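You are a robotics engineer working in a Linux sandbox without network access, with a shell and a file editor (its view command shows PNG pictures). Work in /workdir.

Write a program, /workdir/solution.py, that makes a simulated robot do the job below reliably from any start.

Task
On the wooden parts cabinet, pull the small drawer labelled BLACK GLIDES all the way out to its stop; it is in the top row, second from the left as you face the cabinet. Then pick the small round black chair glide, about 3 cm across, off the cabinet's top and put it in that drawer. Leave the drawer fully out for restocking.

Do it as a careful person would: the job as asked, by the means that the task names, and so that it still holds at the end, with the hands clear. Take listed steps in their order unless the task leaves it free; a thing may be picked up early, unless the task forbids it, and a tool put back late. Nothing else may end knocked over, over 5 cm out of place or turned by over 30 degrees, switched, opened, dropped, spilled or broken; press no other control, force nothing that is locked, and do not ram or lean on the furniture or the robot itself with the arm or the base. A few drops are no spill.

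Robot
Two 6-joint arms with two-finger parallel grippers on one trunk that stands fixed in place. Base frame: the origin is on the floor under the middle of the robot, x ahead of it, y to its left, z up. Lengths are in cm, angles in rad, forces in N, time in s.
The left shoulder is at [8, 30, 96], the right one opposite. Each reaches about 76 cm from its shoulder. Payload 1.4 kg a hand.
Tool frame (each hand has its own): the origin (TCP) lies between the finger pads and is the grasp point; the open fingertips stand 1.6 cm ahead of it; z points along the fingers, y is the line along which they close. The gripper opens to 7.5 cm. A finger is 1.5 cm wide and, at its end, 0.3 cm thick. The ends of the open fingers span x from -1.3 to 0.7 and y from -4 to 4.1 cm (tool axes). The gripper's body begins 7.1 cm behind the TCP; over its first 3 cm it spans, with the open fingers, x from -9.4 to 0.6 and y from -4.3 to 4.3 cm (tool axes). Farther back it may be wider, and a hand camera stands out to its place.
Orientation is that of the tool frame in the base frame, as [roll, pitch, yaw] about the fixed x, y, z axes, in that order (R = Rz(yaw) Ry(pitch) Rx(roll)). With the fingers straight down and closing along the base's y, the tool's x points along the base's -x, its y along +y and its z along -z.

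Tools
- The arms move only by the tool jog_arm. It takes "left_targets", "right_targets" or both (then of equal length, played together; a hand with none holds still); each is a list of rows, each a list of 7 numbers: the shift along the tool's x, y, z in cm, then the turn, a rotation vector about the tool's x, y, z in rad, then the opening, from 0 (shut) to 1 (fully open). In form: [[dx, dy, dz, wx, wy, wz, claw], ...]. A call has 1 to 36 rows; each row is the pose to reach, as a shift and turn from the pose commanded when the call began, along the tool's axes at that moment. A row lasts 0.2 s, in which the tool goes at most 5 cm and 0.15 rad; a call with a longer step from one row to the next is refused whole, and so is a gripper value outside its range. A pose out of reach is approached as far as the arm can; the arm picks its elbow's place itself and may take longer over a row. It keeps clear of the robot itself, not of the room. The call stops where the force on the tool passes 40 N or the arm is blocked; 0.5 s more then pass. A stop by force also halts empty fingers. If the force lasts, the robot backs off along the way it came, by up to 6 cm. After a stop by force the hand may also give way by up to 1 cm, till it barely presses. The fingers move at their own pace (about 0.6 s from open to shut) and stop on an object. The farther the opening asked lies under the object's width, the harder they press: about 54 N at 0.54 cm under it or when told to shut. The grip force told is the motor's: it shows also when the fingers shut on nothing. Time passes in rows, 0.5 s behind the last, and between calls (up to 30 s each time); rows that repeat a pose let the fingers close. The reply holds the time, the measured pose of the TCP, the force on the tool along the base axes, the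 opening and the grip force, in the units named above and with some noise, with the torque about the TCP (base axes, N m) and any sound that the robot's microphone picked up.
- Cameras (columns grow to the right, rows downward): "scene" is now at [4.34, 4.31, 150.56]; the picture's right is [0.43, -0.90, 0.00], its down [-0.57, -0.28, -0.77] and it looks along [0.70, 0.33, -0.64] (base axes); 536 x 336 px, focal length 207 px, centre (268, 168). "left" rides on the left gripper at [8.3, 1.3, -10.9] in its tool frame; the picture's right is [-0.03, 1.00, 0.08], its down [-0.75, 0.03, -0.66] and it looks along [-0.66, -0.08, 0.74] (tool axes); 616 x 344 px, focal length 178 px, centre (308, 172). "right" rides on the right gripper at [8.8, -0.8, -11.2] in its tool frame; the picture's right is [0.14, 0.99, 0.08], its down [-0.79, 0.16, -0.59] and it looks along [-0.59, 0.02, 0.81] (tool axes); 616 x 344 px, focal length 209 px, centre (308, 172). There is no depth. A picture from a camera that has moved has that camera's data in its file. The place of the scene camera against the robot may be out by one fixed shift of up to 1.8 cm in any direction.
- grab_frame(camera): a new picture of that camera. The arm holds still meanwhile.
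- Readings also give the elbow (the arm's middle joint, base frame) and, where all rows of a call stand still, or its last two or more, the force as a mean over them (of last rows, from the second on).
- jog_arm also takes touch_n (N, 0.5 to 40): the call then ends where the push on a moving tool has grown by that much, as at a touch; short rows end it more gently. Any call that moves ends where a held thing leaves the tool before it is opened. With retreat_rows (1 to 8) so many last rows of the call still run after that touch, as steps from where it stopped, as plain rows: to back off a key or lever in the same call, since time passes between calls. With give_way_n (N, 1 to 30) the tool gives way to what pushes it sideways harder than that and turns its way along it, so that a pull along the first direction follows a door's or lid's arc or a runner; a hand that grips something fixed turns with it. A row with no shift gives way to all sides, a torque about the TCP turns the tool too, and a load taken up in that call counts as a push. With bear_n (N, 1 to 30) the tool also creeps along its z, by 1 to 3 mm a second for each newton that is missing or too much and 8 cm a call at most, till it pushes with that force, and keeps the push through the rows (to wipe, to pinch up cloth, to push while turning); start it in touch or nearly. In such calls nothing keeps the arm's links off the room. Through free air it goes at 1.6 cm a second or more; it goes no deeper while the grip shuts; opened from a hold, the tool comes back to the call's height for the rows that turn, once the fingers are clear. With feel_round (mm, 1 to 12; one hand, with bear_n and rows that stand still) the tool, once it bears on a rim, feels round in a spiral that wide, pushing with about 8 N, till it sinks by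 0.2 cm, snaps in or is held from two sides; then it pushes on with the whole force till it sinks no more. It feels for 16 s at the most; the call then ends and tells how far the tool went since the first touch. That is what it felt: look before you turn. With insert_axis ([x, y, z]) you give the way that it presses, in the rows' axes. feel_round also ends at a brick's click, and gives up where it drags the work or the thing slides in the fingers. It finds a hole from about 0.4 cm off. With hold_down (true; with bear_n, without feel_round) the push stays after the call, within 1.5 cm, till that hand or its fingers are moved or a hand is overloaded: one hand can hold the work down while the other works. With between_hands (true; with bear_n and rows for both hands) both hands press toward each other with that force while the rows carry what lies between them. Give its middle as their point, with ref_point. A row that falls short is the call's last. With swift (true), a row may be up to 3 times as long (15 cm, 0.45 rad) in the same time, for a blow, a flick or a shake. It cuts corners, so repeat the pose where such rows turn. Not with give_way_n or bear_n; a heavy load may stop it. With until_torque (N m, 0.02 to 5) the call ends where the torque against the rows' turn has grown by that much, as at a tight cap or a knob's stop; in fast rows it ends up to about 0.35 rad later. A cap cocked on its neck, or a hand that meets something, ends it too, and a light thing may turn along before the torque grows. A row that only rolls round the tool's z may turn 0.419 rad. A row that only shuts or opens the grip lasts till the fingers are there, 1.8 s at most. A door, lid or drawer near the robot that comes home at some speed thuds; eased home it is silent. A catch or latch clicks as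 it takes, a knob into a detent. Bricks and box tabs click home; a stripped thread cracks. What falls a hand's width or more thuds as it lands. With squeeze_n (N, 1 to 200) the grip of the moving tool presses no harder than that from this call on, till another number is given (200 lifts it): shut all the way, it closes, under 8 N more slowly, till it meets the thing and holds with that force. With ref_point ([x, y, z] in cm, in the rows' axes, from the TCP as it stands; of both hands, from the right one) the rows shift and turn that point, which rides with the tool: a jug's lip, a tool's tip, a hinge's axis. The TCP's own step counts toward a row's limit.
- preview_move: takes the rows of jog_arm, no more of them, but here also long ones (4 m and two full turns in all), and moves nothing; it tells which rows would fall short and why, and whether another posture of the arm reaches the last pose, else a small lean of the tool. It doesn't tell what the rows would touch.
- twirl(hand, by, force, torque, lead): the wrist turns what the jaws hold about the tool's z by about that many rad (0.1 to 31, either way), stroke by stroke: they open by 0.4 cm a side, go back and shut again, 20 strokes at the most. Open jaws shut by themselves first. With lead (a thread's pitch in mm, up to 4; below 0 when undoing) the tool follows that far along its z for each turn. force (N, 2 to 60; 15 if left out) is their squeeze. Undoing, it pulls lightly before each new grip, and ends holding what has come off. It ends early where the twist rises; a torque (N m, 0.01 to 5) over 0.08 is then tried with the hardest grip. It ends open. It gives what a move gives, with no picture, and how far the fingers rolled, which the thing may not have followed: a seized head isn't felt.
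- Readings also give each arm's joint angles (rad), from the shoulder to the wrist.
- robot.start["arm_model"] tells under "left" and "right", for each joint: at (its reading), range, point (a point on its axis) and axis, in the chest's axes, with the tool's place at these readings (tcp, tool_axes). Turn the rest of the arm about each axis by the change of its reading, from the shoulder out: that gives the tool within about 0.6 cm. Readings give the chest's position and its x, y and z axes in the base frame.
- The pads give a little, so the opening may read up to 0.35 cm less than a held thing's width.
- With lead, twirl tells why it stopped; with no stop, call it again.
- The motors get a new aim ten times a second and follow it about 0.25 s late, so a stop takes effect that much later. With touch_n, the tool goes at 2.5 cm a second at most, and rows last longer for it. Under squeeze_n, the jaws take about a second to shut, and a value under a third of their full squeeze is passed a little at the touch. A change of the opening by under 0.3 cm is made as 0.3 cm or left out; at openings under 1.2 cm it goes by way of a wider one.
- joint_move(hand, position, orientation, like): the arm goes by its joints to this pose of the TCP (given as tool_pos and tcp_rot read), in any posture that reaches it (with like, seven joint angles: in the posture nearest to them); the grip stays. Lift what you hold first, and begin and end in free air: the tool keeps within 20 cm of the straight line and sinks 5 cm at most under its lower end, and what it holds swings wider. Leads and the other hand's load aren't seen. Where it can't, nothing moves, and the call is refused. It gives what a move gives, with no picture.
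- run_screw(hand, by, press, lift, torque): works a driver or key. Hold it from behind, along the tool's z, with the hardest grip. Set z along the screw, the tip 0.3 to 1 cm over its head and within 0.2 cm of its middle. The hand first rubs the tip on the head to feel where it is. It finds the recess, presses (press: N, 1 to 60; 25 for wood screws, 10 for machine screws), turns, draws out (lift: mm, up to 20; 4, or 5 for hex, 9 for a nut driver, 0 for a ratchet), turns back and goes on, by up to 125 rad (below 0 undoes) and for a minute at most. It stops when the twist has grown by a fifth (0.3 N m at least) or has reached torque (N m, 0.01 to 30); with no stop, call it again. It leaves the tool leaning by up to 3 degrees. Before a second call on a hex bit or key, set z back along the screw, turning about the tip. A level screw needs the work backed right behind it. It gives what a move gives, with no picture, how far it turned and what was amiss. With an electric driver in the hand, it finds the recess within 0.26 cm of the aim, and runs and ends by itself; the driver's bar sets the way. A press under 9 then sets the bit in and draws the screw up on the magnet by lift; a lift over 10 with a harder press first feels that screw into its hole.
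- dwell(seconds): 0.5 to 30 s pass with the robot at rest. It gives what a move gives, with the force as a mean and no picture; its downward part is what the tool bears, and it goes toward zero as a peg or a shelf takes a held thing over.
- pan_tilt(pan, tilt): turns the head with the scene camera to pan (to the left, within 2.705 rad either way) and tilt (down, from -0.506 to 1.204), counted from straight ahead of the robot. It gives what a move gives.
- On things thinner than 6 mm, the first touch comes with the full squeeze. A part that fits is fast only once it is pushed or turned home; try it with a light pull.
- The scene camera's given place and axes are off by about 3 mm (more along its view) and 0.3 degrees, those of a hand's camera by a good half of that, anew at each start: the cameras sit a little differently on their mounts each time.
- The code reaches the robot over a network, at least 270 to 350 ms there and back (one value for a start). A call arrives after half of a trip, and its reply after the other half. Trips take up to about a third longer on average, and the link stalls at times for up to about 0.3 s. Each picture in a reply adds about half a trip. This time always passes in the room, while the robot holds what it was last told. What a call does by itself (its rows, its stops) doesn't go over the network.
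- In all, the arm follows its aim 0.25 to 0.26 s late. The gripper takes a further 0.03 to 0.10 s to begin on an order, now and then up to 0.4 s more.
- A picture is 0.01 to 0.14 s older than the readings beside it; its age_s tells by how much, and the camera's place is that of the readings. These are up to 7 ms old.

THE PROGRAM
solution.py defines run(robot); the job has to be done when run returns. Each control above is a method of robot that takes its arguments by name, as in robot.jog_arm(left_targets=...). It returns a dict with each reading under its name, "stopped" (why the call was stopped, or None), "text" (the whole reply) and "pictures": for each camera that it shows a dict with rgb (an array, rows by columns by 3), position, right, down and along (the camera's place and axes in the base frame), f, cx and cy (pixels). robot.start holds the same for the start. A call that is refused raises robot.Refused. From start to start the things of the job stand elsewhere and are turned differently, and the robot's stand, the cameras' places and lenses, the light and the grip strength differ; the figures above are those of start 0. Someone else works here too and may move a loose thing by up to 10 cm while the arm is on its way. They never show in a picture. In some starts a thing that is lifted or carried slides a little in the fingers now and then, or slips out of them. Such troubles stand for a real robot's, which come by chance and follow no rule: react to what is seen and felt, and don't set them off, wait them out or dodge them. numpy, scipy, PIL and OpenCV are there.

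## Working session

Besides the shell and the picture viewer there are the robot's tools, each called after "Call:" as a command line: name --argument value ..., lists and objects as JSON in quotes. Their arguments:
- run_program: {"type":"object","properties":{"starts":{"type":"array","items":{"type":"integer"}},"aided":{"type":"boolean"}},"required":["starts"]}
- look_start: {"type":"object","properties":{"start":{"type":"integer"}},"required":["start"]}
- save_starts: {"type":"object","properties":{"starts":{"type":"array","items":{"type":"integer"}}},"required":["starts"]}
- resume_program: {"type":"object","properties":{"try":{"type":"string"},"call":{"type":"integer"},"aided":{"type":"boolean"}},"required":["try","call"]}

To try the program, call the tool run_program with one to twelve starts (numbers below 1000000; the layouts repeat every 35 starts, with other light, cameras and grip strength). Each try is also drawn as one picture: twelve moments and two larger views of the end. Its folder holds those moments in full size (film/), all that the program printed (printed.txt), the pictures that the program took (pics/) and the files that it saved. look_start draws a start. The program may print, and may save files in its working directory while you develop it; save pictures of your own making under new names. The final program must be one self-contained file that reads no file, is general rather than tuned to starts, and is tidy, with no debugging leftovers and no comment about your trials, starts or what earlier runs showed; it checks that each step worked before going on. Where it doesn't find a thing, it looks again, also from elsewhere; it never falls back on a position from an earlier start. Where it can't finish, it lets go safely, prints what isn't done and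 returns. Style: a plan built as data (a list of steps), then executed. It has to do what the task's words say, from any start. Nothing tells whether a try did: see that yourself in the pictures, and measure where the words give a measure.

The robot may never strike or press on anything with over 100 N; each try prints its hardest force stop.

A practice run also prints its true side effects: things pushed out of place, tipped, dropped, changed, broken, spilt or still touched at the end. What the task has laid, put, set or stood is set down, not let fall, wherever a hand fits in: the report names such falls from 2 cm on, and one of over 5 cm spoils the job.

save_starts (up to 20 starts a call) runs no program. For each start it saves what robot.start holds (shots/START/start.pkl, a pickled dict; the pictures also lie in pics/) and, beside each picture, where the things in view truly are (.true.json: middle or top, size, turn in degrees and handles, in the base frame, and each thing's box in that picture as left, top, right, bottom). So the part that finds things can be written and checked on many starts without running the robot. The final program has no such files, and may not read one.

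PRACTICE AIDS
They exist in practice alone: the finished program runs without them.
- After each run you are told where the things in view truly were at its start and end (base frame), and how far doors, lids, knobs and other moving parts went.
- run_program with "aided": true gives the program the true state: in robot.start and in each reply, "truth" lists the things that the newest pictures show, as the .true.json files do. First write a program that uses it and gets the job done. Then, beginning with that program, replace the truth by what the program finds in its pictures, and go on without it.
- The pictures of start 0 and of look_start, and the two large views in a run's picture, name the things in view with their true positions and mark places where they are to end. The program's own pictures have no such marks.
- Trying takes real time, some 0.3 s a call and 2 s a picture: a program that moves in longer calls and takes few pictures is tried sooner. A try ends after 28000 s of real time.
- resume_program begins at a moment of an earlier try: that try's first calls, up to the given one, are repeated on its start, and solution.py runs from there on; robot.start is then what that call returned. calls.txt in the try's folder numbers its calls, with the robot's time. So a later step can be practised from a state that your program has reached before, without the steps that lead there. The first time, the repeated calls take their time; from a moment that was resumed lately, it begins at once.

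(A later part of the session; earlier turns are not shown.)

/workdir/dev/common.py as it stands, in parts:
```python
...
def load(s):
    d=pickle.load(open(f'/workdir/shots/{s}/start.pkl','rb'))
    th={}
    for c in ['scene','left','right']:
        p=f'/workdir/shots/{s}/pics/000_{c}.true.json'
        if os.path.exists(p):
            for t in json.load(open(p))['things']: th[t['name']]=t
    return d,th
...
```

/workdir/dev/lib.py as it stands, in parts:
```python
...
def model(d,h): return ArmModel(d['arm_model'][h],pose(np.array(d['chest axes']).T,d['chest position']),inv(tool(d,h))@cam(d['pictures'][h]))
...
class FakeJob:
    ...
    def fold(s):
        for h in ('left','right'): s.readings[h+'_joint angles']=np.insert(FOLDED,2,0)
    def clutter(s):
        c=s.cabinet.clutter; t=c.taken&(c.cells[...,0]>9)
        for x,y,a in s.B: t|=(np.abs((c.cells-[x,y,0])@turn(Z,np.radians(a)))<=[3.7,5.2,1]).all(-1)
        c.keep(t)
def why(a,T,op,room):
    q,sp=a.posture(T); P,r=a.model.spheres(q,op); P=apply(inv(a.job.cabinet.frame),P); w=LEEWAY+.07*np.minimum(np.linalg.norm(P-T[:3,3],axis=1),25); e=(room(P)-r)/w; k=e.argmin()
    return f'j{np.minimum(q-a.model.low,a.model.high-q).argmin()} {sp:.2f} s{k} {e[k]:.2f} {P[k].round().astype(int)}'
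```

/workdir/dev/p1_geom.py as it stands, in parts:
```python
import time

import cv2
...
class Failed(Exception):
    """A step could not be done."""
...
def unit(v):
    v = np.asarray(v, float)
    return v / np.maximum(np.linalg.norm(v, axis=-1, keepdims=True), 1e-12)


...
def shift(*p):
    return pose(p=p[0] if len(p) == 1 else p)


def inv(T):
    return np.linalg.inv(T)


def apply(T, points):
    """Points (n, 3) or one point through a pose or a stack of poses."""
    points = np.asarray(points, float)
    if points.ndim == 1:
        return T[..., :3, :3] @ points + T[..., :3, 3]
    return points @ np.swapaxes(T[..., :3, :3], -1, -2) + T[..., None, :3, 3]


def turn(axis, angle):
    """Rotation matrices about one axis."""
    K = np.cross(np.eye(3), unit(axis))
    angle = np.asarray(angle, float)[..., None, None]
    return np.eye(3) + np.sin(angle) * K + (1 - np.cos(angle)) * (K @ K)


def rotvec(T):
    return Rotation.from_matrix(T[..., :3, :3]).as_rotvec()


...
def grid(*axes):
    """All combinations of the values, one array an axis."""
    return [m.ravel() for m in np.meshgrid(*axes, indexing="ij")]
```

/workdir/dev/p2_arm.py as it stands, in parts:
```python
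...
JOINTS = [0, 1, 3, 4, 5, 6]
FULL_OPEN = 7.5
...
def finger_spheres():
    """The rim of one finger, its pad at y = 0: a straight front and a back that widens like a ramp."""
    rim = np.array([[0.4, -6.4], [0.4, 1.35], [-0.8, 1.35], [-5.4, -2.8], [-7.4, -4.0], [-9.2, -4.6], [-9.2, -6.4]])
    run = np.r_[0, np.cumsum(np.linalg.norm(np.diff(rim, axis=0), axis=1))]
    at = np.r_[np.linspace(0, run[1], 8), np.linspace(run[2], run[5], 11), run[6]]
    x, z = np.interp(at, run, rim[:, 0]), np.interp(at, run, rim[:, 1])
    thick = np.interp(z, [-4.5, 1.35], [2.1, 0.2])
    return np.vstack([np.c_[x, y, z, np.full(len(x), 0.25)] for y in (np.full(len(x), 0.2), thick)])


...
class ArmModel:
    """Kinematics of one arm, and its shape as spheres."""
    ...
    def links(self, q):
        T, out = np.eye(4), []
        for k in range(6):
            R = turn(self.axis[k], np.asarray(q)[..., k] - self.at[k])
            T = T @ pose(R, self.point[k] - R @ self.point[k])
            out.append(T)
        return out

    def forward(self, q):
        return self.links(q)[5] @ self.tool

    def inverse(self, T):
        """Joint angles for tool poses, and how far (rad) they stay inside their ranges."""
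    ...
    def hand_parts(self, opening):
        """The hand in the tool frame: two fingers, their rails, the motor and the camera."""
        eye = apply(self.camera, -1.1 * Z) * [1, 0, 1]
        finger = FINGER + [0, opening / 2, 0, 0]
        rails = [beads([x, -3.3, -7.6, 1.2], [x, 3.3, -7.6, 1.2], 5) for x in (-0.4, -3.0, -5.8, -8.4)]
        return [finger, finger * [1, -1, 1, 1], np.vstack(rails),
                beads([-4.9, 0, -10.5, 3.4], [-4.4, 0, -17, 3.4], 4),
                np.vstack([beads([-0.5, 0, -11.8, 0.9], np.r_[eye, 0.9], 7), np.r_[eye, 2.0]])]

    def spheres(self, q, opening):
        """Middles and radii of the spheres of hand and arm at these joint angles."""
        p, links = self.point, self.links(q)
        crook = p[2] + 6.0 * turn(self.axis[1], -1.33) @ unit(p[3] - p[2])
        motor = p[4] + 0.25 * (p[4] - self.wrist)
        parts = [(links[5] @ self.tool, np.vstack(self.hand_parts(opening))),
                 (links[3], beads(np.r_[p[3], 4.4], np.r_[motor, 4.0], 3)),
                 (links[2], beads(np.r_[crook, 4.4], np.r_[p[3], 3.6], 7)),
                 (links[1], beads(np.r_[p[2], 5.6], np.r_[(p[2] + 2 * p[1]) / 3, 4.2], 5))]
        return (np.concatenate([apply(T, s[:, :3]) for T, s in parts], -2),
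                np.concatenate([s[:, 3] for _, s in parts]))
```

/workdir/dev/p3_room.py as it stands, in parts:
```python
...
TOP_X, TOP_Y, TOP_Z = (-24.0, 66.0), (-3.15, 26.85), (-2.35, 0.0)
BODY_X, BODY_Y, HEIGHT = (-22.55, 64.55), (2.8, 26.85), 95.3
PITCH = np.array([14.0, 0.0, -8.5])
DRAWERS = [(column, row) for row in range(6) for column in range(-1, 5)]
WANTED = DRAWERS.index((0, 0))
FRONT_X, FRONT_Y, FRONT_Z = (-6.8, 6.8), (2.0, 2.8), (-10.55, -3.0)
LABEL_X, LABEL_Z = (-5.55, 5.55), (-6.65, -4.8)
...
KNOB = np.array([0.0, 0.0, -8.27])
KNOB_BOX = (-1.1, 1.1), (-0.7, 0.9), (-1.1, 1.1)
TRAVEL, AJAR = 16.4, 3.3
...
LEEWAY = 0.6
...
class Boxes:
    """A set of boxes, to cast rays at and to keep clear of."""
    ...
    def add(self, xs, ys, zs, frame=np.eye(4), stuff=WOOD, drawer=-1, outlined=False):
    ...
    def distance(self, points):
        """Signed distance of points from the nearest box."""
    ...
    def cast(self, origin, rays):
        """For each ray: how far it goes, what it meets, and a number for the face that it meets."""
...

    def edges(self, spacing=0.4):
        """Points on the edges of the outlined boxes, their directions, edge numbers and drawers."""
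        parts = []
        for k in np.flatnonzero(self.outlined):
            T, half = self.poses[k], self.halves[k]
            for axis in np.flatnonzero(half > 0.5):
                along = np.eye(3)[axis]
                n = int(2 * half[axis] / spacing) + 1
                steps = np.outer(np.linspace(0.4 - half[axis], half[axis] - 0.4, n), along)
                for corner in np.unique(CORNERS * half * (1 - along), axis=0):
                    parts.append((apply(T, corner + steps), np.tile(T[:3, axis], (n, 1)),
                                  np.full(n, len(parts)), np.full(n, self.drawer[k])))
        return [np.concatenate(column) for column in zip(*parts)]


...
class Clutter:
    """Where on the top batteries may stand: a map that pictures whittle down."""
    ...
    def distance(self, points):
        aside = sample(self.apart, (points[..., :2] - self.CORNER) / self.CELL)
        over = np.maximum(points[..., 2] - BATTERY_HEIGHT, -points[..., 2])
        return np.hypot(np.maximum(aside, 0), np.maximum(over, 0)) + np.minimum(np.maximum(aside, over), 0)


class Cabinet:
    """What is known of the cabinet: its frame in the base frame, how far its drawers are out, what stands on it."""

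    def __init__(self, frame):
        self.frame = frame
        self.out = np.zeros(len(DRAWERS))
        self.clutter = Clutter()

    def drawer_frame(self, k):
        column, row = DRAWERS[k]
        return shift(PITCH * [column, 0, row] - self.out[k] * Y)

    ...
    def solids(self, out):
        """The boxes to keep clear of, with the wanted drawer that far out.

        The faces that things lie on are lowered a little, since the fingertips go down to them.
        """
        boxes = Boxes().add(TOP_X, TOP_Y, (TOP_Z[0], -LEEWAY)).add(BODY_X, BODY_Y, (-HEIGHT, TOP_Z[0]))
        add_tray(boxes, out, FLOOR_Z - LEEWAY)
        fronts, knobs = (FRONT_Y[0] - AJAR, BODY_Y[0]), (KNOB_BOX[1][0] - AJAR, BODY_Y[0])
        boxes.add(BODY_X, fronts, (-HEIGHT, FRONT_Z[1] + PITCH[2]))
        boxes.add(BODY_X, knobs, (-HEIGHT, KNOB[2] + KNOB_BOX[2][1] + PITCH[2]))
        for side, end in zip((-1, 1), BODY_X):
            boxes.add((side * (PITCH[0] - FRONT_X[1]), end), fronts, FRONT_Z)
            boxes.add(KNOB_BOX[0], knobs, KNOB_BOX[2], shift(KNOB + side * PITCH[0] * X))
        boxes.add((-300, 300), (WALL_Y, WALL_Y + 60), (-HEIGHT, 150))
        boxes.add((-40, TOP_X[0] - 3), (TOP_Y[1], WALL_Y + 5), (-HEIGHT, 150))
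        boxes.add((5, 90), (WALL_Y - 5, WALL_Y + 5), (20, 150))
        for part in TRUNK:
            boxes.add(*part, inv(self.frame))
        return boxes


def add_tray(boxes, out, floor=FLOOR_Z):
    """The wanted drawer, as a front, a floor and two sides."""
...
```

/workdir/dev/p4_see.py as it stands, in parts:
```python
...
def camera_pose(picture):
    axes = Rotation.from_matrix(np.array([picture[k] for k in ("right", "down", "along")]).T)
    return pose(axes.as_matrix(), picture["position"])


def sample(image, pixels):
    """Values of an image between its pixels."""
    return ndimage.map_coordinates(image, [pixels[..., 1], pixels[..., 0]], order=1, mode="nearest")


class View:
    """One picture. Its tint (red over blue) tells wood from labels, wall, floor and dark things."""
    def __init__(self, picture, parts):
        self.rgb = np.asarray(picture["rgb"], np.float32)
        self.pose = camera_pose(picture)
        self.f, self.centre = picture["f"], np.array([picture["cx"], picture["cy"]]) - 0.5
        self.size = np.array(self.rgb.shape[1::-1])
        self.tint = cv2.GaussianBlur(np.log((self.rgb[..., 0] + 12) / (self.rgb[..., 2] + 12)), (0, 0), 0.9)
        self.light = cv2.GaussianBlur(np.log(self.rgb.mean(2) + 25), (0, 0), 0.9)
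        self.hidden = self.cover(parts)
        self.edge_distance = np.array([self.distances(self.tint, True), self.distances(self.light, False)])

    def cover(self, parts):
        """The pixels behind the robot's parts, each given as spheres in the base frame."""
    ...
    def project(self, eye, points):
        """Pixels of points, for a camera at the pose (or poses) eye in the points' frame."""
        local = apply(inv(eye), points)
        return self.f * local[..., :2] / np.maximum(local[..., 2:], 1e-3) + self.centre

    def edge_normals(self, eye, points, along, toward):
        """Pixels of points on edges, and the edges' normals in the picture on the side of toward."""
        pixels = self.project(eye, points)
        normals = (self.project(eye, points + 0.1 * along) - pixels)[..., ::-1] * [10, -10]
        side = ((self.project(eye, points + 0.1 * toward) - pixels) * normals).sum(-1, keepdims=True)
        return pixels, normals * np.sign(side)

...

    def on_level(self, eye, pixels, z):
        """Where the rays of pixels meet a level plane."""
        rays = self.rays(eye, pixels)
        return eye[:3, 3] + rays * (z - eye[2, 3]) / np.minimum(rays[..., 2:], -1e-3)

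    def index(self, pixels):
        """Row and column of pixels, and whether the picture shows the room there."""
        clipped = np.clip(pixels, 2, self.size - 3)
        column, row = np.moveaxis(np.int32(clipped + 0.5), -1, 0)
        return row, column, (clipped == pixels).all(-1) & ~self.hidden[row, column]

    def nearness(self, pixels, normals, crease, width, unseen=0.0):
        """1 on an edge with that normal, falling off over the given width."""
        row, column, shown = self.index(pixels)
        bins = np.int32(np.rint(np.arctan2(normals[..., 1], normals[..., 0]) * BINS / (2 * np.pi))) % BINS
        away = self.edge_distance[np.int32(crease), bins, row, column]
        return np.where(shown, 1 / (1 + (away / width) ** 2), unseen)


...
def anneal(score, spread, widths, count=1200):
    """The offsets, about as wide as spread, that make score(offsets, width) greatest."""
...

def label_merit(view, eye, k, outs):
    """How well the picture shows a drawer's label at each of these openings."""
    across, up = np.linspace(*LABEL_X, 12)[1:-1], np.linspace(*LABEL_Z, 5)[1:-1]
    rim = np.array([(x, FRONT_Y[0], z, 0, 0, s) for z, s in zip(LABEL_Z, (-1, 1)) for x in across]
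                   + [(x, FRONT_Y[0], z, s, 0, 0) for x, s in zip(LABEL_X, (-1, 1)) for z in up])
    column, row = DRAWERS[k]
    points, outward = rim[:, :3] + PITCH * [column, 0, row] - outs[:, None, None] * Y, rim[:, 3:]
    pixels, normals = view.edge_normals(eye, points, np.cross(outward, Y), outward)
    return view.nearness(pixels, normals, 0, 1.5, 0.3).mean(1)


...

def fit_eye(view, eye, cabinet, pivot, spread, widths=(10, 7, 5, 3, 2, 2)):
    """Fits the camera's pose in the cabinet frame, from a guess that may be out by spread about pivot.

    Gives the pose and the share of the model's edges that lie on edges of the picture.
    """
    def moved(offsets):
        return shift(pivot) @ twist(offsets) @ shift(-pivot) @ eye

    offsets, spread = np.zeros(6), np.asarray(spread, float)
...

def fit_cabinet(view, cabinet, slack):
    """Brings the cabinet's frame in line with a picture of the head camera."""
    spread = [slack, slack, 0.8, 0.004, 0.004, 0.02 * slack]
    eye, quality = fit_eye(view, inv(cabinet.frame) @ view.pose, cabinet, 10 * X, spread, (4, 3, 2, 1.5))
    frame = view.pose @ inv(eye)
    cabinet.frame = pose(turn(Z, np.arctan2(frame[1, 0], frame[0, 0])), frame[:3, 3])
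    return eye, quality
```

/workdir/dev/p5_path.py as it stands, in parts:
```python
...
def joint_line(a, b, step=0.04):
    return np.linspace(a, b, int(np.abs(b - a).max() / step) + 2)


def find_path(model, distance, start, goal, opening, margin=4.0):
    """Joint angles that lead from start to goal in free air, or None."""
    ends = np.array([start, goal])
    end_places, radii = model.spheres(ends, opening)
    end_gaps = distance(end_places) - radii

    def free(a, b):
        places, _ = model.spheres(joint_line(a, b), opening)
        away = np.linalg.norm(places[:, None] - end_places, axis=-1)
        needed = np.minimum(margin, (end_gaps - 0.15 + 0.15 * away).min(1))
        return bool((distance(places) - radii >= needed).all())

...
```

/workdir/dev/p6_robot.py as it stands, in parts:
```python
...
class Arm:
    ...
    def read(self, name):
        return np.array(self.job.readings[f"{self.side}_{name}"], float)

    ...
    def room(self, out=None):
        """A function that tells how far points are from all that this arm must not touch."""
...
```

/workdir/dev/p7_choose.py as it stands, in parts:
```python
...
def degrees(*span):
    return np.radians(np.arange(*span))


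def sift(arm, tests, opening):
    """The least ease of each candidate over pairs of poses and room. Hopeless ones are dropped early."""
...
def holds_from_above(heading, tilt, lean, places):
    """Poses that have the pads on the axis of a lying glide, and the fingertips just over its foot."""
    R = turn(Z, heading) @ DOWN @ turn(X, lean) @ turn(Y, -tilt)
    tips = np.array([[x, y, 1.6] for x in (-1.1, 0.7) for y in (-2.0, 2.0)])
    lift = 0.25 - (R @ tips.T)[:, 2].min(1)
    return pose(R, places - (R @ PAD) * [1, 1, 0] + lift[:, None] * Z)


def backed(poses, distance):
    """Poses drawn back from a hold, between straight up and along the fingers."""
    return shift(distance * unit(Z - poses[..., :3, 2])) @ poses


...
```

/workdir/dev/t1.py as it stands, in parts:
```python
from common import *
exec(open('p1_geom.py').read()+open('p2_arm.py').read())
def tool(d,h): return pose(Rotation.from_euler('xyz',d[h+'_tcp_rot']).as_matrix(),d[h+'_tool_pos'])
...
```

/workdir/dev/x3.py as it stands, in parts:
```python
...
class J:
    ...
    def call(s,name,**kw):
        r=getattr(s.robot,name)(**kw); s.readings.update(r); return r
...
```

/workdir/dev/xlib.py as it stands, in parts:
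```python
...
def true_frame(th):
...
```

```bash
cd /workdir/dev && python3 - <<'E'
s=open('p2_arm.py').read()
s=s.replace("[x, -3.3, -7.6, 1.2], [x, 3.3, -7.6, 1.2]","[x, -3.1, -7.8, 1.2], [x, 3.1, -7.8, 1.2]").replace("[-4.5, 1.35], [2.1, 0.2]","[-4.5, 1.35], [2.0, 0.1]")
open('p2_arm.py','w').write(s)
E
cat > t14.py <<'E'
from lib import *
rng=np.random.default_rng(0)
for s in (12,26,50,55,24,3,23,9):
    j=FakeJob(s); j.fold(); j.clutter(); j.cabinet.out[WANTED]=TRAVEL
    for op in (4.8,4.1):
      for a in j.arms:
        n=60000; h,t,l=rng.uniform(0,6.28,n),rng.uniform(-.5,1.5,n),rng.uniform(-.55,.55,n)
        g=holds_from_above(h,t,l,j.g[:3]*[1,1,0]); room=a.room()
        e=sift(a,[(backed(g,b),room) for b in (0,3)],op); k=(e-l*l).argmax()
        if e[k]>0.1: print(s,op,a.side,round(e[k],2),np.degrees([h[k],t[k],l[k]]).round(),why(a,g[k],op,room),'|',why(a,backed(g[k],13),op,room))
for s in (3,38,13,48,14,49,15,50,20,55,30,65):
    d,th=load(s)
    Ci=inv(true_frame(th)); o={}
    for t in th.values():
        if t.get('moves')=='slides':
            p=apply(Ci,t['handles'][0]); o[(round(p[0]/14),round((p[2]+8.27)/-8.5))]=t['now']
    print(s,[o.get(k) for k in ((0,0),(0,1),(-1,0),(1,0))],end='; ')
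E
python3 t14.py | tr -s ' '
```

```text
12 4.8 left 1.14 [94. 82. -1.] j2 0.29 s47 1.14 [-13 7 1] | j2 0.84 s126 2.34 [ 4 -59 7]
12 4.8 right 0.29 [171. 80. 4.] j2 0.07 s111 -2.10 [-2 4 -5] | j2 0.72 s111 0.78 [6 3 5]
12 4.1 left 1.19 [104. 80. 1.] j2 0.30 s7 1.19 [-18 6 1] | j2 0.84 s126 2.17 [ 5 -59 8]
12 4.1 right 0.56 [125. 83. -27.] j2 0.14 s62 0.58 [-10 4 0] | j2 0.72 s125 1.57 [ 42 -23 10]
26 4.8 left 1.22 [113. 57. -0.] j2 0.31 s47 1.22 [-18 0 1] | j2 0.30 s126 3.51 [ 0 -57 7]
26 4.8 right 1.12 [127. 81. 1.] j2 0.32 s7 1.14 [-23 -2 1] | j2 0.64 s125 1.57 [ 36 -24 10]
26 4.1 left 1.26 [95. 58. -0.] j2 0.33 s47 1.26 [-18 -1 1] | j2 0.31 s126 3.80 [ -1 -57 7]
26 4.1 right 1.17 [127. 79. -5.] j2 0.35 s47 1.17 [-19 1 1] | j2 0.64 s125 1.57 [ 36 -24 10]
50 4.8 left 0.29 [90. 55. 3.] j2 0.07 s81 -3.31 [-11 10 7] | j2 -0.15 s47 2.42 [-10 11 12]
50 4.8 right 0.27 [126. 84. -5.] j2 0.07 s89 -3.55 [-10 9 5] | j2 0.83 s27 0.32 [-9 9 11]
50 4.1 left 0.3 [64. 56. 1.] j2 0.07 s60 -2.57 [-11 10 5] | j2 -0.15 s47 2.16 [-13 11 12]
50 4.1 right 0.27 [136. 85. 3.] j2 0.07 s111 -4.06 [-2 8 -7] | j2 0.83 s7 -0.29 [-8 10 10]
55 4.8 left 0.9 [163. -26. 19.] j3 0.36 s8 0.92 [-4 9 0] | j3 -0.25 s27 3.89 [-7 6 12]
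55 4.1 left 0.99 [17. 48. 9.] j3 0.42 s76 0.99 [-2 9 11] | j3 -0.21 s126 4.47 [-24 -27 5]
24 4.8 left 0.65 [91. 53. 17.] j2 1.33 s111 0.65 [-14 10 2] | j3 1.01 s78 4.92 [-14 21 25]
24 4.1 left 0.87 [106. 53. 28.] j2 1.24 s48 0.87 [-13 27 3] | j3 1.09 s78 5.43 [-16 20 25]
3 4.8 left 1.2 [13. 62. 1.] j2 0.43 s111 1.20 [-28 5 -1] | j2 -0.15 s126 4.15 [-34 -37 5]
3 4.8 right 0.29 [176. 79. 1.] j2 0.07 s88 -4.04 [-6 6 6] | j2 -0.15 s111 -2.73 [9 6 4]
3 4.1 left 1.18 [12. 64. -0.] j2 0.50 s111 1.18 [-28 5 -1] | j2 -0.15 s126 4.14 [-34 -37 5]
3 4.1 right 0.29 [166. 72. -4.] j2 0.07 s82 -4.19 [-5 6 4] | j2 -0.15 s111 -0.81 [9 2 7]
23 4.8 left 1.23 [339. 53. -0.] j4 0.71 s47 1.23 [-20 10 1] | j3 0.14 s114 0.44 [-32 22 29]
23 4.1 left 1.26 [341. 51. -0.] j4 0.78 s47 1.26 [-20 10 1] | j3 0.17 s114 1.01 [-32 21 29]
9 4.8 left 1.22 [347. 45. -0.] j3 1.12 s47 1.22 [-10 6 1] | j3 0.63 s112 5.17 [-28 11 34]
9 4.8 right 0.46 [70. 78. 21.] j2 0.21 s62 0.46 [-7 2 4] | j2 0.74 s47 4.52 [-10 0 12]
9 4.1 left 1.26 [347. 47. 0.] j3 1.16 s7 1.26 [-8 10 1] | j3 0.67 s112 5.14 [-29 11 34]
9 4.1 right 0.63 [72. 78. 26.] j2 0.26 s107 0.63 [-12 -5 1] | j2 0.77 s47 4.88 [-10 0 12]
3 [2.57, None, 0.0, -0.0]; 38 [2.57, None, 0.0, 0.0]; 13 [0.0, 2.78, 2.63, None]; 48 [0.0, 2.78, 2.63, None]; 14 [0.0, 0.0, 0.0, 0.0]; 49 [0.0, None, None, 0.0]; 15 [0.0, None, 0.0, 2.65]; 50 [0.0, None, 0.0, 2.65]; 20 [2.59, None, 0.0, None]; 55 [2.59, None, 0.0, None]; 30 [0.0, 0.0, 0.0, None]; 65 [0.0, 0.0, 0.0, None]; 
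```

```bash
cd /workdir/dev && python3 - <<'E'
s=open('p3_room.py').read()
s=s.replace("""        self.clutter = Clutter()

""","""        self.seen = np.zeros(len(DRAWERS), bool)
        self.clutter = Clutter()

""")
a=s.index("        fronts, knobs = "); b=s.index("        boxes.add((-300, 300)")
s=s[:a]+"""        for k, (column, row) in enumerate(DRAWERS):
            if k != WANTED and abs(column) <= 1 and row <= 1:
                frame = shift(PITCH * [column, 0, row] - (self.out[k] if self.seen[k] else AJAR) * Y)
                boxes.add(FRONT_X, (FRONT_Y[0], 20), FRONT_Z, frame).add(*KNOB_BOX, frame @ shift(KNOB))
        knobs = (KNOB_BOX[1][0] - AJAR, BODY_Y[1])
        boxes.add(BODY_X, knobs, (-HEIGHT, FRONT_Z[1] + 2 * PITCH[2]))
        boxes.add((2 * PITCH[0] + FRONT_X[0], BODY_X[1]), knobs, (-HEIGHT, FRONT_Z[1]))
"""+s[b:]
open('p3_room.py','w').write(s)

s=open('p4_see.py').read()
a=s.index("def label_merit"); b=s.index("def fit_eye")
s=s[:a]+'''def label_merit(view, eye, k, outs, screens):
    """How well the picture shows a drawer's label at each of these openings."""
    across, up = np.linspace(*LABEL_X, 12)[1:-1], np.linspace(*LABEL_Z, 5)[1:-1]
    rim = np.array([(x, FRONT_Y[0], z, 0, 0, s) for z, s in zip(LABEL_Z, (-1, 1)) for x in across]
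                   + [(x, FRONT_Y[0], z, s, 0, 0) for x, s in zip(LABEL_X, (-1, 1)) for z in up])
    column, row = DRAWERS[k]
    points, outward = rim[:, :3] + PITCH * [column, 0, row] - outs[:, None, None] * Y, rim[:, 3:]
    pixels, normals = view.edge_normals(eye, points, np.cross(outward, Y), outward)
    in_sight = screens.in_sight(eye[:3, 3], points) & (unit(points - eye[:3, 3])[..., 1] > 0.2)
    return np.where(in_sight, view.nearness(pixels, normals, 0, 1.5, 0.3), 0.3).mean(1)


def measure_drawers(view, eye, cabinet):
    """Slides each drawer along its runners to where the picture shows its label."""
    for k, out in enumerate(cabinet.out):
        screens = Boxes().add(TOP_X, TOP_Y, TOP_Z)
        if k != WANTED:
            add_tray(screens, cabinet.out[WANTED])
        outs = np.arange(max(0, out - 4), max(4, out + 1.5), 0.05)
        merit = label_merit(view, eye, k, outs, screens) + 0.06 * (outs == 0)
        if merit.max() > 0.58:
            cabinet.out[k], cabinet.seen[k] = outs[merit > merit.max() - 0.01].mean(), True


'''+s[b:]
s=s.replace("""    cabinet.frame = pose(turn(Z, np.arctan2(frame[1, 0], frame[0, 0])), frame[:3, 3])
    return eye, quality
""","""    return quality, pose(turn(Z, np.arctan2(frame[1, 0], frame[0, 0])), frame[:3, 3])
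""").replace('''def fit_cabinet(view, cabinet, slack):
    """Brings the cabinet's frame in line with a picture of the head camera."""
    spread = [slack, slack, 0.8, 0.004, 0.004, 0.02 * slack]
    eye, quality = fit_eye(view, inv(cabinet.frame) @ view.pose, cabinet, 10 * X, spread, (4, 3, 2, 1.5))
''','''def fit_cabinet(view, guess):
    """Brings a guess of the cabinet's frame in line with a picture of the head camera: quality and frame."""
    spread = [2.0, 2.0, 0.8, 0.004, 0.004, 0.04]
    eye, quality = fit_eye(view, inv(guess) @ view.pose, Cabinet(guess), 10 * X, spread, (4, 3, 2, 1.5))
''')
s+='''class Glide:
    """The glide as seen: the middle of its foot, and its radius."""

    RADIUS, HEIGHT = 1.36, 1.6
    SPOKES = turn(Z, np.arange(20) * np.pi / 10)[:, :, 0]

    def __init__(self, place, radius):
        self.place, self.radius = place, radius


def glide_outline(view, eye, places, radius):
    """Pixels round the outlines of glides at these places, and their outward normals."""
    rim = places[:, None] + np.reshape(radius, (-1, 1, 1)) * Glide.SPOKES
    rim = rim + Glide.HEIGHT * Z * (((eye[:3, 3] - rim) * Glide.SPOKES).sum(-1, keepdims=True) < 0)
    pixels, normals = view.edge_normals(eye, rim, np.cross(Glide.SPOKES, Z), Glide.SPOKES)
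    return pixels, unit(normals)


def glide_merit(view, eye, places, radius, reach):
    """How much each place looks like a black disc on a lighter ground, from 0 to 1."""
    pixels, normals = glide_outline(view, eye, places, radius)
    middle = pixels.mean(1, keepdims=True)
    outside, inside = (sample(view.red, pixels + side * reach * normals) for side in (1, -1))
    core = sample(view.red, (pixels + middle) / 2)
    step = np.clip(2 * (outside - np.maximum(inside, core)) / (outside + 10), 0, None)
    return np.where(view.index(pixels)[2], np.tanh(step), 0.15).mean(1)


def spot_glide(view, eye, xs, ys, z):
    """The glide on a level patch, or None."""
    x, y = grid(np.arange(*xs, 0.3), np.arange(*ys, 0.3))
    places = np.c_[x, y, np.full(len(x), z)]
    row, column, shown = view.index(view.project(eye, places + Glide.HEIGHT / 2 * Z))
    places = places[shown & black_things(view, eye)[row, column]]
    if not len(places):
        return None
    scale = view.f / np.linalg.norm(places.mean(0) - eye[:3, 3])
    merits = glide_merit(view, eye, places, Glide.RADIUS, 1 + 0.3 * scale)
    if merits.max() < 0.45:
        return None
    place = places[merits.argmax()]
    change = anneal(lambda tries, reach: glide_merit(
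        view, eye, place + tries * [1, 1, 0], Glide.RADIUS + tries[:, 2], reach),
        np.array([0.3, 0.3, 0.2]), (2.5, 2, 1.5, 1.5, 1.5), 300)
    return Glide(place + change * [1, 1, 0], Glide.RADIUS + change[2])


def wood_colour(view, eye, image):
    """The value that an image has on the lit wood of the top."""
    x, y = grid(np.arange(TOP_X[0], 20), np.arange(*TOP_Y))
    row, column, shown = view.index(view.project(eye, np.c_[x, y, 0 * x]))
    if shown.sum() < 10:
        raise Failed("the picture doesn't show the cabinet's top")
    row, column = row[shown], column[shown]
    warmth = view.tint[row, column] * view.red[row, column]
    return np.median(image[row, column][warmth >= np.percentile(warmth, 75)])


def black_things(view, eye):
    return (view.red < 0.6 * wood_colour(view, eye, view.red)) & (view.tint < 0.6 * wood_colour(view, eye, view.tint))


def batteries(view, eye):
    """The pixels that may show a battery: black, with an orange grip and small print."""
    orange = np.log(view.red + 12) - np.log(cv2.GaussianBlur(view.rgb[..., 1], (0, 0), 0.6) + 12)
    mask = black_things(view, eye) | (orange > wood_colour(view, eye, orange) + 0.2)
    mask = cv2.morphologyEx(np.uint8(mask), cv2.MORPH_CLOSE, np.ones((9, 9), np.uint8))
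    return ndimage.binary_dilation(mask)


'''
s=s.replace("""        self.hidden = self.cover(parts)
""","""        self.red = cv2.GaussianBlur(self.rgb[..., 0], (0, 0), 0.6)
        self.hidden = self.cover(parts)
""")
a=s.index("    def on_level"); b=s.index("    def index")
s=s[:a]+s[b:]
open('p4_see.py','w').write(s)

s=open('p3_room.py').read()
s=s.replace('''    def edges(self''','''    def in_sight(self, origin, points):
        """Whether no box stands between the origin and each point."""
        return self.cast(origin, (points - origin).reshape(-1, 3))[0].reshape(points.shape[:-1]) > 0.98

    def edges(self''')
open('p3_room.py','w').write(s)
E
cat > p6_robot.py <<'E'
# ---------------------------------------------------------------- moving

FOLDED = np.array([0.0, -0.9, 2.3, 1.3, np.pi / 2, 0.0])
GUARD_N = 12
MOST_DOUBT = 3.2


def apart(a, b):
    """How far poses lie apart, a radian counting as 15 cm."""
    cosine = ((a[..., :3, :3] * b[..., :3, :3]).sum((-1, -2)) - 1) / 2
    return np.linalg.norm(a[..., :3, 3] - b[..., :3, 3], axis=-1) + 15 * np.arccos(np.clip(cosine, -1, 1))


def between(a, b, step):
    """Poses on the straight way from a to b, without a."""
    n = int(apart(a, b) / step) + 1
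    share = np.arange(1, n + 1)[:, None] / n
    R = Rotation.from_rotvec(share * rotvec(b @ inv(a))).as_matrix() @ a[:3, :3]
    return pose(R, a[:3, 3] + share * (b[:3, 3] - a[:3, 3]))


class Arm:
    """One arm. Poses are those of the true tool in the cabinet frame, unless they are called readings.

    The readings are out by centimetres and degrees. Each look with the hand's camera measures that error anew.
    """

    def __init__(self, job, side):
        self.job, self.side = job, side
        start = job.readings
        chest = pose(np.array(start["chest axes"]).T, start["chest position"])
        camera = inv(self.reading) @ camera_pose(start["pictures"][side])
        self.model = ArmModel(start["arm_model"][side], chest, camera)
        self.lens = View(start["pictures"][side], self.parts(side))
        self.rest, self.opening = self.reading, self.width
        self.error, self.seen_at = np.eye(4), None

    def read(self, name):
        return np.array(self.job.readings[f"{self.side}_{name}"], float)

    @property
    def reading(self):
        return pose(Rotation.from_euler("xyz", self.read("tcp_rot")).as_matrix(), self.read("tool_pos"))

    @property
    def joints(self):
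        return self.read("joint angles")[JOINTS]

    @property
    def width(self):
        return float(self.read("width"))

    @property
    def folded(self):
        return np.abs(self.joints - FOLDED).max() < 0.15

    @property
    def pose(self):
        return self.pose_at(self.reading)

    def pose_at(self, reading):
        T = inv(self.job.cabinet.frame) @ reading
        return pose(self.error[:3, :3] @ T[..., :3, :3], T[..., :3, 3] + self.error[:3, 3])

    def reading_for(self, T):
        R, p = self.error[:3, :3].T @ T[..., :3, :3], T[..., :3, 3] - self.error[:3, 3]
        return self.job.cabinet.frame @ pose(R, p)

    def posture(self, poses):
        return self.model.inverse(self.reading_for(poses))

    def doubt(self, T):
        """How far the hand may be from where it is thought to be, at this pose."""
        return MOST_DOUBT if self.seen_at is None else min(MOST_DOUBT, 0.4 + 0.06 * apart(T, self.seen_at))

    def parts(self, camera):
        """The spheres of this arm that may hide the room from a camera."""
        if camera == self.side:
            return [np.c_[apply(self.reading, part[:, :3]), part[:, 3] + 0.45]
                    for part in self.model.hand_parts(self.width)[:4]]
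        places, radii = self.model.spheres(self.joints, self.width)
        return list(np.c_[places, radii + 1.5][:, None])

    def glance(self):
        """Takes a picture and learns from it where the hand truly is. Gives view and eye, or None."""
        view, tool, cabinet = self.job.view(self.side), self.pose, self.job.cabinet
        trial = Cabinet(cabinet.frame, cabinet)
        doubt = self.doubt(tool)
        spread = np.repeat([0.2 + 0.35 * doubt, 0.01 + 0.016 * doubt], 3)
        widths = (10, 7, 5, 3, 2, 2)[0 if doubt > 1.2 else 2:]
        eye, quality = fit_eye(view, tool @ self.model.camera, trial, tool[:3, 3], spread, widths)
        if quality < 0.5:
            return None
        cabinet.out, cabinet.seen = trial.out, trial.seen
        self.seen_at, read = eye @ inv(self.model.camera), inv(cabinet.frame) @ self.reading
        self.error = pose(self.seen_at[:3, :3] @ read[:3, :3].T, self.seen_at[:3, 3] - read[:3, 3])
        return view, eye

    def look(self):
        sight = self.glance() or self.glance()
        if sight is None:
            raise Failed(f"the {self.side} camera doesn't show the cabinet where it should be")
        return sight

    def room(self, out=None, others_folded=True):
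        """A function that tells how far points are from all that this arm must not touch.

        Given how far the wanted drawer is out, it leaves that drawer's knob free to be gripped.
        """
        cabinet = self.job.cabinet
        boxes = cabinet.solids(cabinet.out[WANTED] if out is None else out)
        if out is None:
            boxes.add(*KNOB_BOX, cabinet.drawer_frame(WANTED) @ shift(KNOB))
        for other in self.job.arms:
            if other is not self:
                places, radii = other.model.spheres(FOLDED if others_folded else other.joints, other.width)
                span = np.c_[(places - radii[:, None]).min(0), (places + radii[:, None]).max(0)]
                boxes.add(*span, inv(cabinet.frame))
        return lambda points: np.minimum(boxes.distance(points), cabinet.clutter.distance(points))

    def spheres(self, q, opening):
        """The spheres of hand and arm in the cabinet frame, at these readings of the joints."""
        frame = self.job.cabinet.frame
        places, radii = self.model.spheres(q, opening, lambda reading: frame @ self.pose_at(reading))
        return apply(inv(frame), places), radii

    def ease(self, poses, opening, room):
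        """How well the arm can take these poses: 1 or more with room to spare, below 0 not at all."""
        q, spare = self.posture(poses)
        ease = np.minimum(spare / 0.25, 1.5)
        able = ease > 0.15
        if able.any():
            places, radii = self.spheres(q[able], opening)
            wanted = LEEWAY + 0.07 * np.minimum(np.linalg.norm(places - poses[able][:, None, :3, 3], axis=-1), 25)
            ease[able] = np.minimum(ease[able], ((room(places) - radii) / wanted).min(-1))
        return ease

    def follow(self, readings, pressing=False, **options):
        """Plays poses, given as readings. Tells whether they were played to the end."""
        for first in range(0, len(readings), 36):
            part = readings[first:first + 36]
            change = inv(self.rest) @ part
            rows = np.c_[change[:, :3, 3], rotvec(change), np.full(len(part), min(self.opening / FULL_OPEN, 1))]
            reply = self.job.call("jog_arm", **{f"{self.side}_targets": rows.tolist()}, **options)
            self.rest = part[-1] if pressing and not reply["stopped"] else self.reading
            if reply["stopped"]:
                return False
        return True

    def move(self, target, step=1.5, **options):
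        return self.follow(between(self.rest, self.reading_for(target), step), **options)

    def creep(self, target, **options):
        """Moves slowly, and stops at a touch."""
        return self.move(target, 0.5, touch_n=GUARD_N, **options)

    def miss(self, target):
        return np.linalg.norm(self.pose[:3, 3] - target[:3, 3])

    def arrive(self, target, within=0.6):
        """Creeps to a pose, and makes up for what the soft joints leave."""
        for _ in range(3):
            if not self.creep(target) and self.miss(target) < within or self.miss(target) < 0.2:
                break
        if self.miss(target) > within:
            raise Failed(f"the {self.side} hand was held up {self.miss(target):.1f} cm from its aim")

    def grip(self, opening):
        self.opening = opening
        self.follow(np.array([self.rest] * 3), pressing=True)

    def walk(self, poses):
        """Follows closely spaced poses, the slower the nearer things are, and looks where a gap gets narrow."""
        places, radii = self.spheres(self.posture(poses)[0], self.width)
        gaps = (self.room(others_folded=False)(places) - radii).min(1)

        def play(part):
            readings = self.reading_for(poses[part])
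            done = self.follow(np.concatenate([between(self.rest, readings[0], 1.5), readings[1:]]))
            if not done or self.miss(poses[part[-1]]) > 3:
                raise Failed(f"the {self.side} arm was stopped on its way")

        part = [0]
        for k in range(1, len(poses)):
            narrowing = gaps[k] < min(gaps[part[-1]] - 0.05, gaps[part].max() - 0.5)
            look = narrowing and self.doubt(poses[k]) > max(gaps[k], 1.0)
            if look or k == len(poses) - 1 or apart(poses[part[-1]], poses[k + 1]) > np.clip(gaps[k], 1.0, 2.2):
                part.append(k)
            if look:
                play(part)
                self.glance()
                part = [k]
        play(part)

    def travel(self, goal):
        """Goes to a pose through free air."""
        room = self.room(others_folded=False)
        path = find_path(self, room, self.joints, self.posture(goal)[0])
        if path is None:
            raise Failed(f"there is no free way for the {self.side} arm")
        q = np.vstack([joint_line(a, b, 0.004) for a, b in zip(path, path[1:])])
        self.walk(self.pose_at(self.model.forward(q)))

    def fold(self):
        if not self.folded:
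            self.travel(self.pose_at(self.model.forward(FOLDED)))

    def reach(self, goal, opening):
        """Goes to a pose while the other arm is folded away, and looks from there."""
        for other in self.job.arms:
            if other is not self:
                other.fold()
        if opening < self.width - 0.3:
            self.grip(opening)
        self.travel(goal)
        if opening > self.width + 0.3:
            self.grip(opening)
        return self.look()


E
python3 - <<'E'
s=open('/workdir/dev/p2_arm.py').read()
s=s.replace('''    def spheres(self, q, opening):
        """Middles and radii of the spheres of hand and arm at these joint angles."""''','''    def spheres(self, q, opening, truly=lambda tool: tool):
        """Middles and radii of the spheres of hand and arm at these joint angles."""''').replace("parts = [(links[5] @ self.tool,","parts = [(truly(links[5] @ self.tool),")
open('/workdir/dev/p2_arm.py','w').write(s)
s=open('/workdir/dev/p5_path.py').read()
s=s.replace("def find_path(model, distance, start, goal, opening, margin=4.0):","def find_path(arm, distance, start, goal, margin=4.0):").replace("    ends = np.array([start, goal])\n","    ends, model, opening = np.array([start, goal]), arm.model, arm.width\n").replace("model.spheres(","arm.spheres(")
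open('/workdir/dev/p5_path.py','w').write(s)
s=open('/workdir/dev/p3_room.py').read()
s=s.replace("""    def __init__(self, frame):
        self.frame = frame
        self.out = np.zeros(len(DRAWERS))
        self.seen = np.zeros(len(DRAWERS), bool)
        self.clutter = Clutter()
""","""    def __init__(self, frame):
        self.frame = frame
        self.out = np.zeros(len(DRAWERS))
        self.seen = np.zeros(len(DRAWERS), bool)
        self.clutter = Clutter()
""")
open('/workdir/dev/p3_room.py','w').write(s)
s=open('/workdir/dev/p6_robot.py').read()
s=s.replace("trial = Cabinet(cabinet.frame, cabinet)","trial = copy.deepcopy(cabinet)")
open('/workdir/dev/p6_robot.py','w').write(s)
s=open('/workdir/dev/p1_geom.py').read()
s=s.replace("import time\n","import copy\nfrom collections import namedtuple\n")
open('/workdir/dev/p1_geom.py','w').write(s)
E
```

```text
(no output)
```

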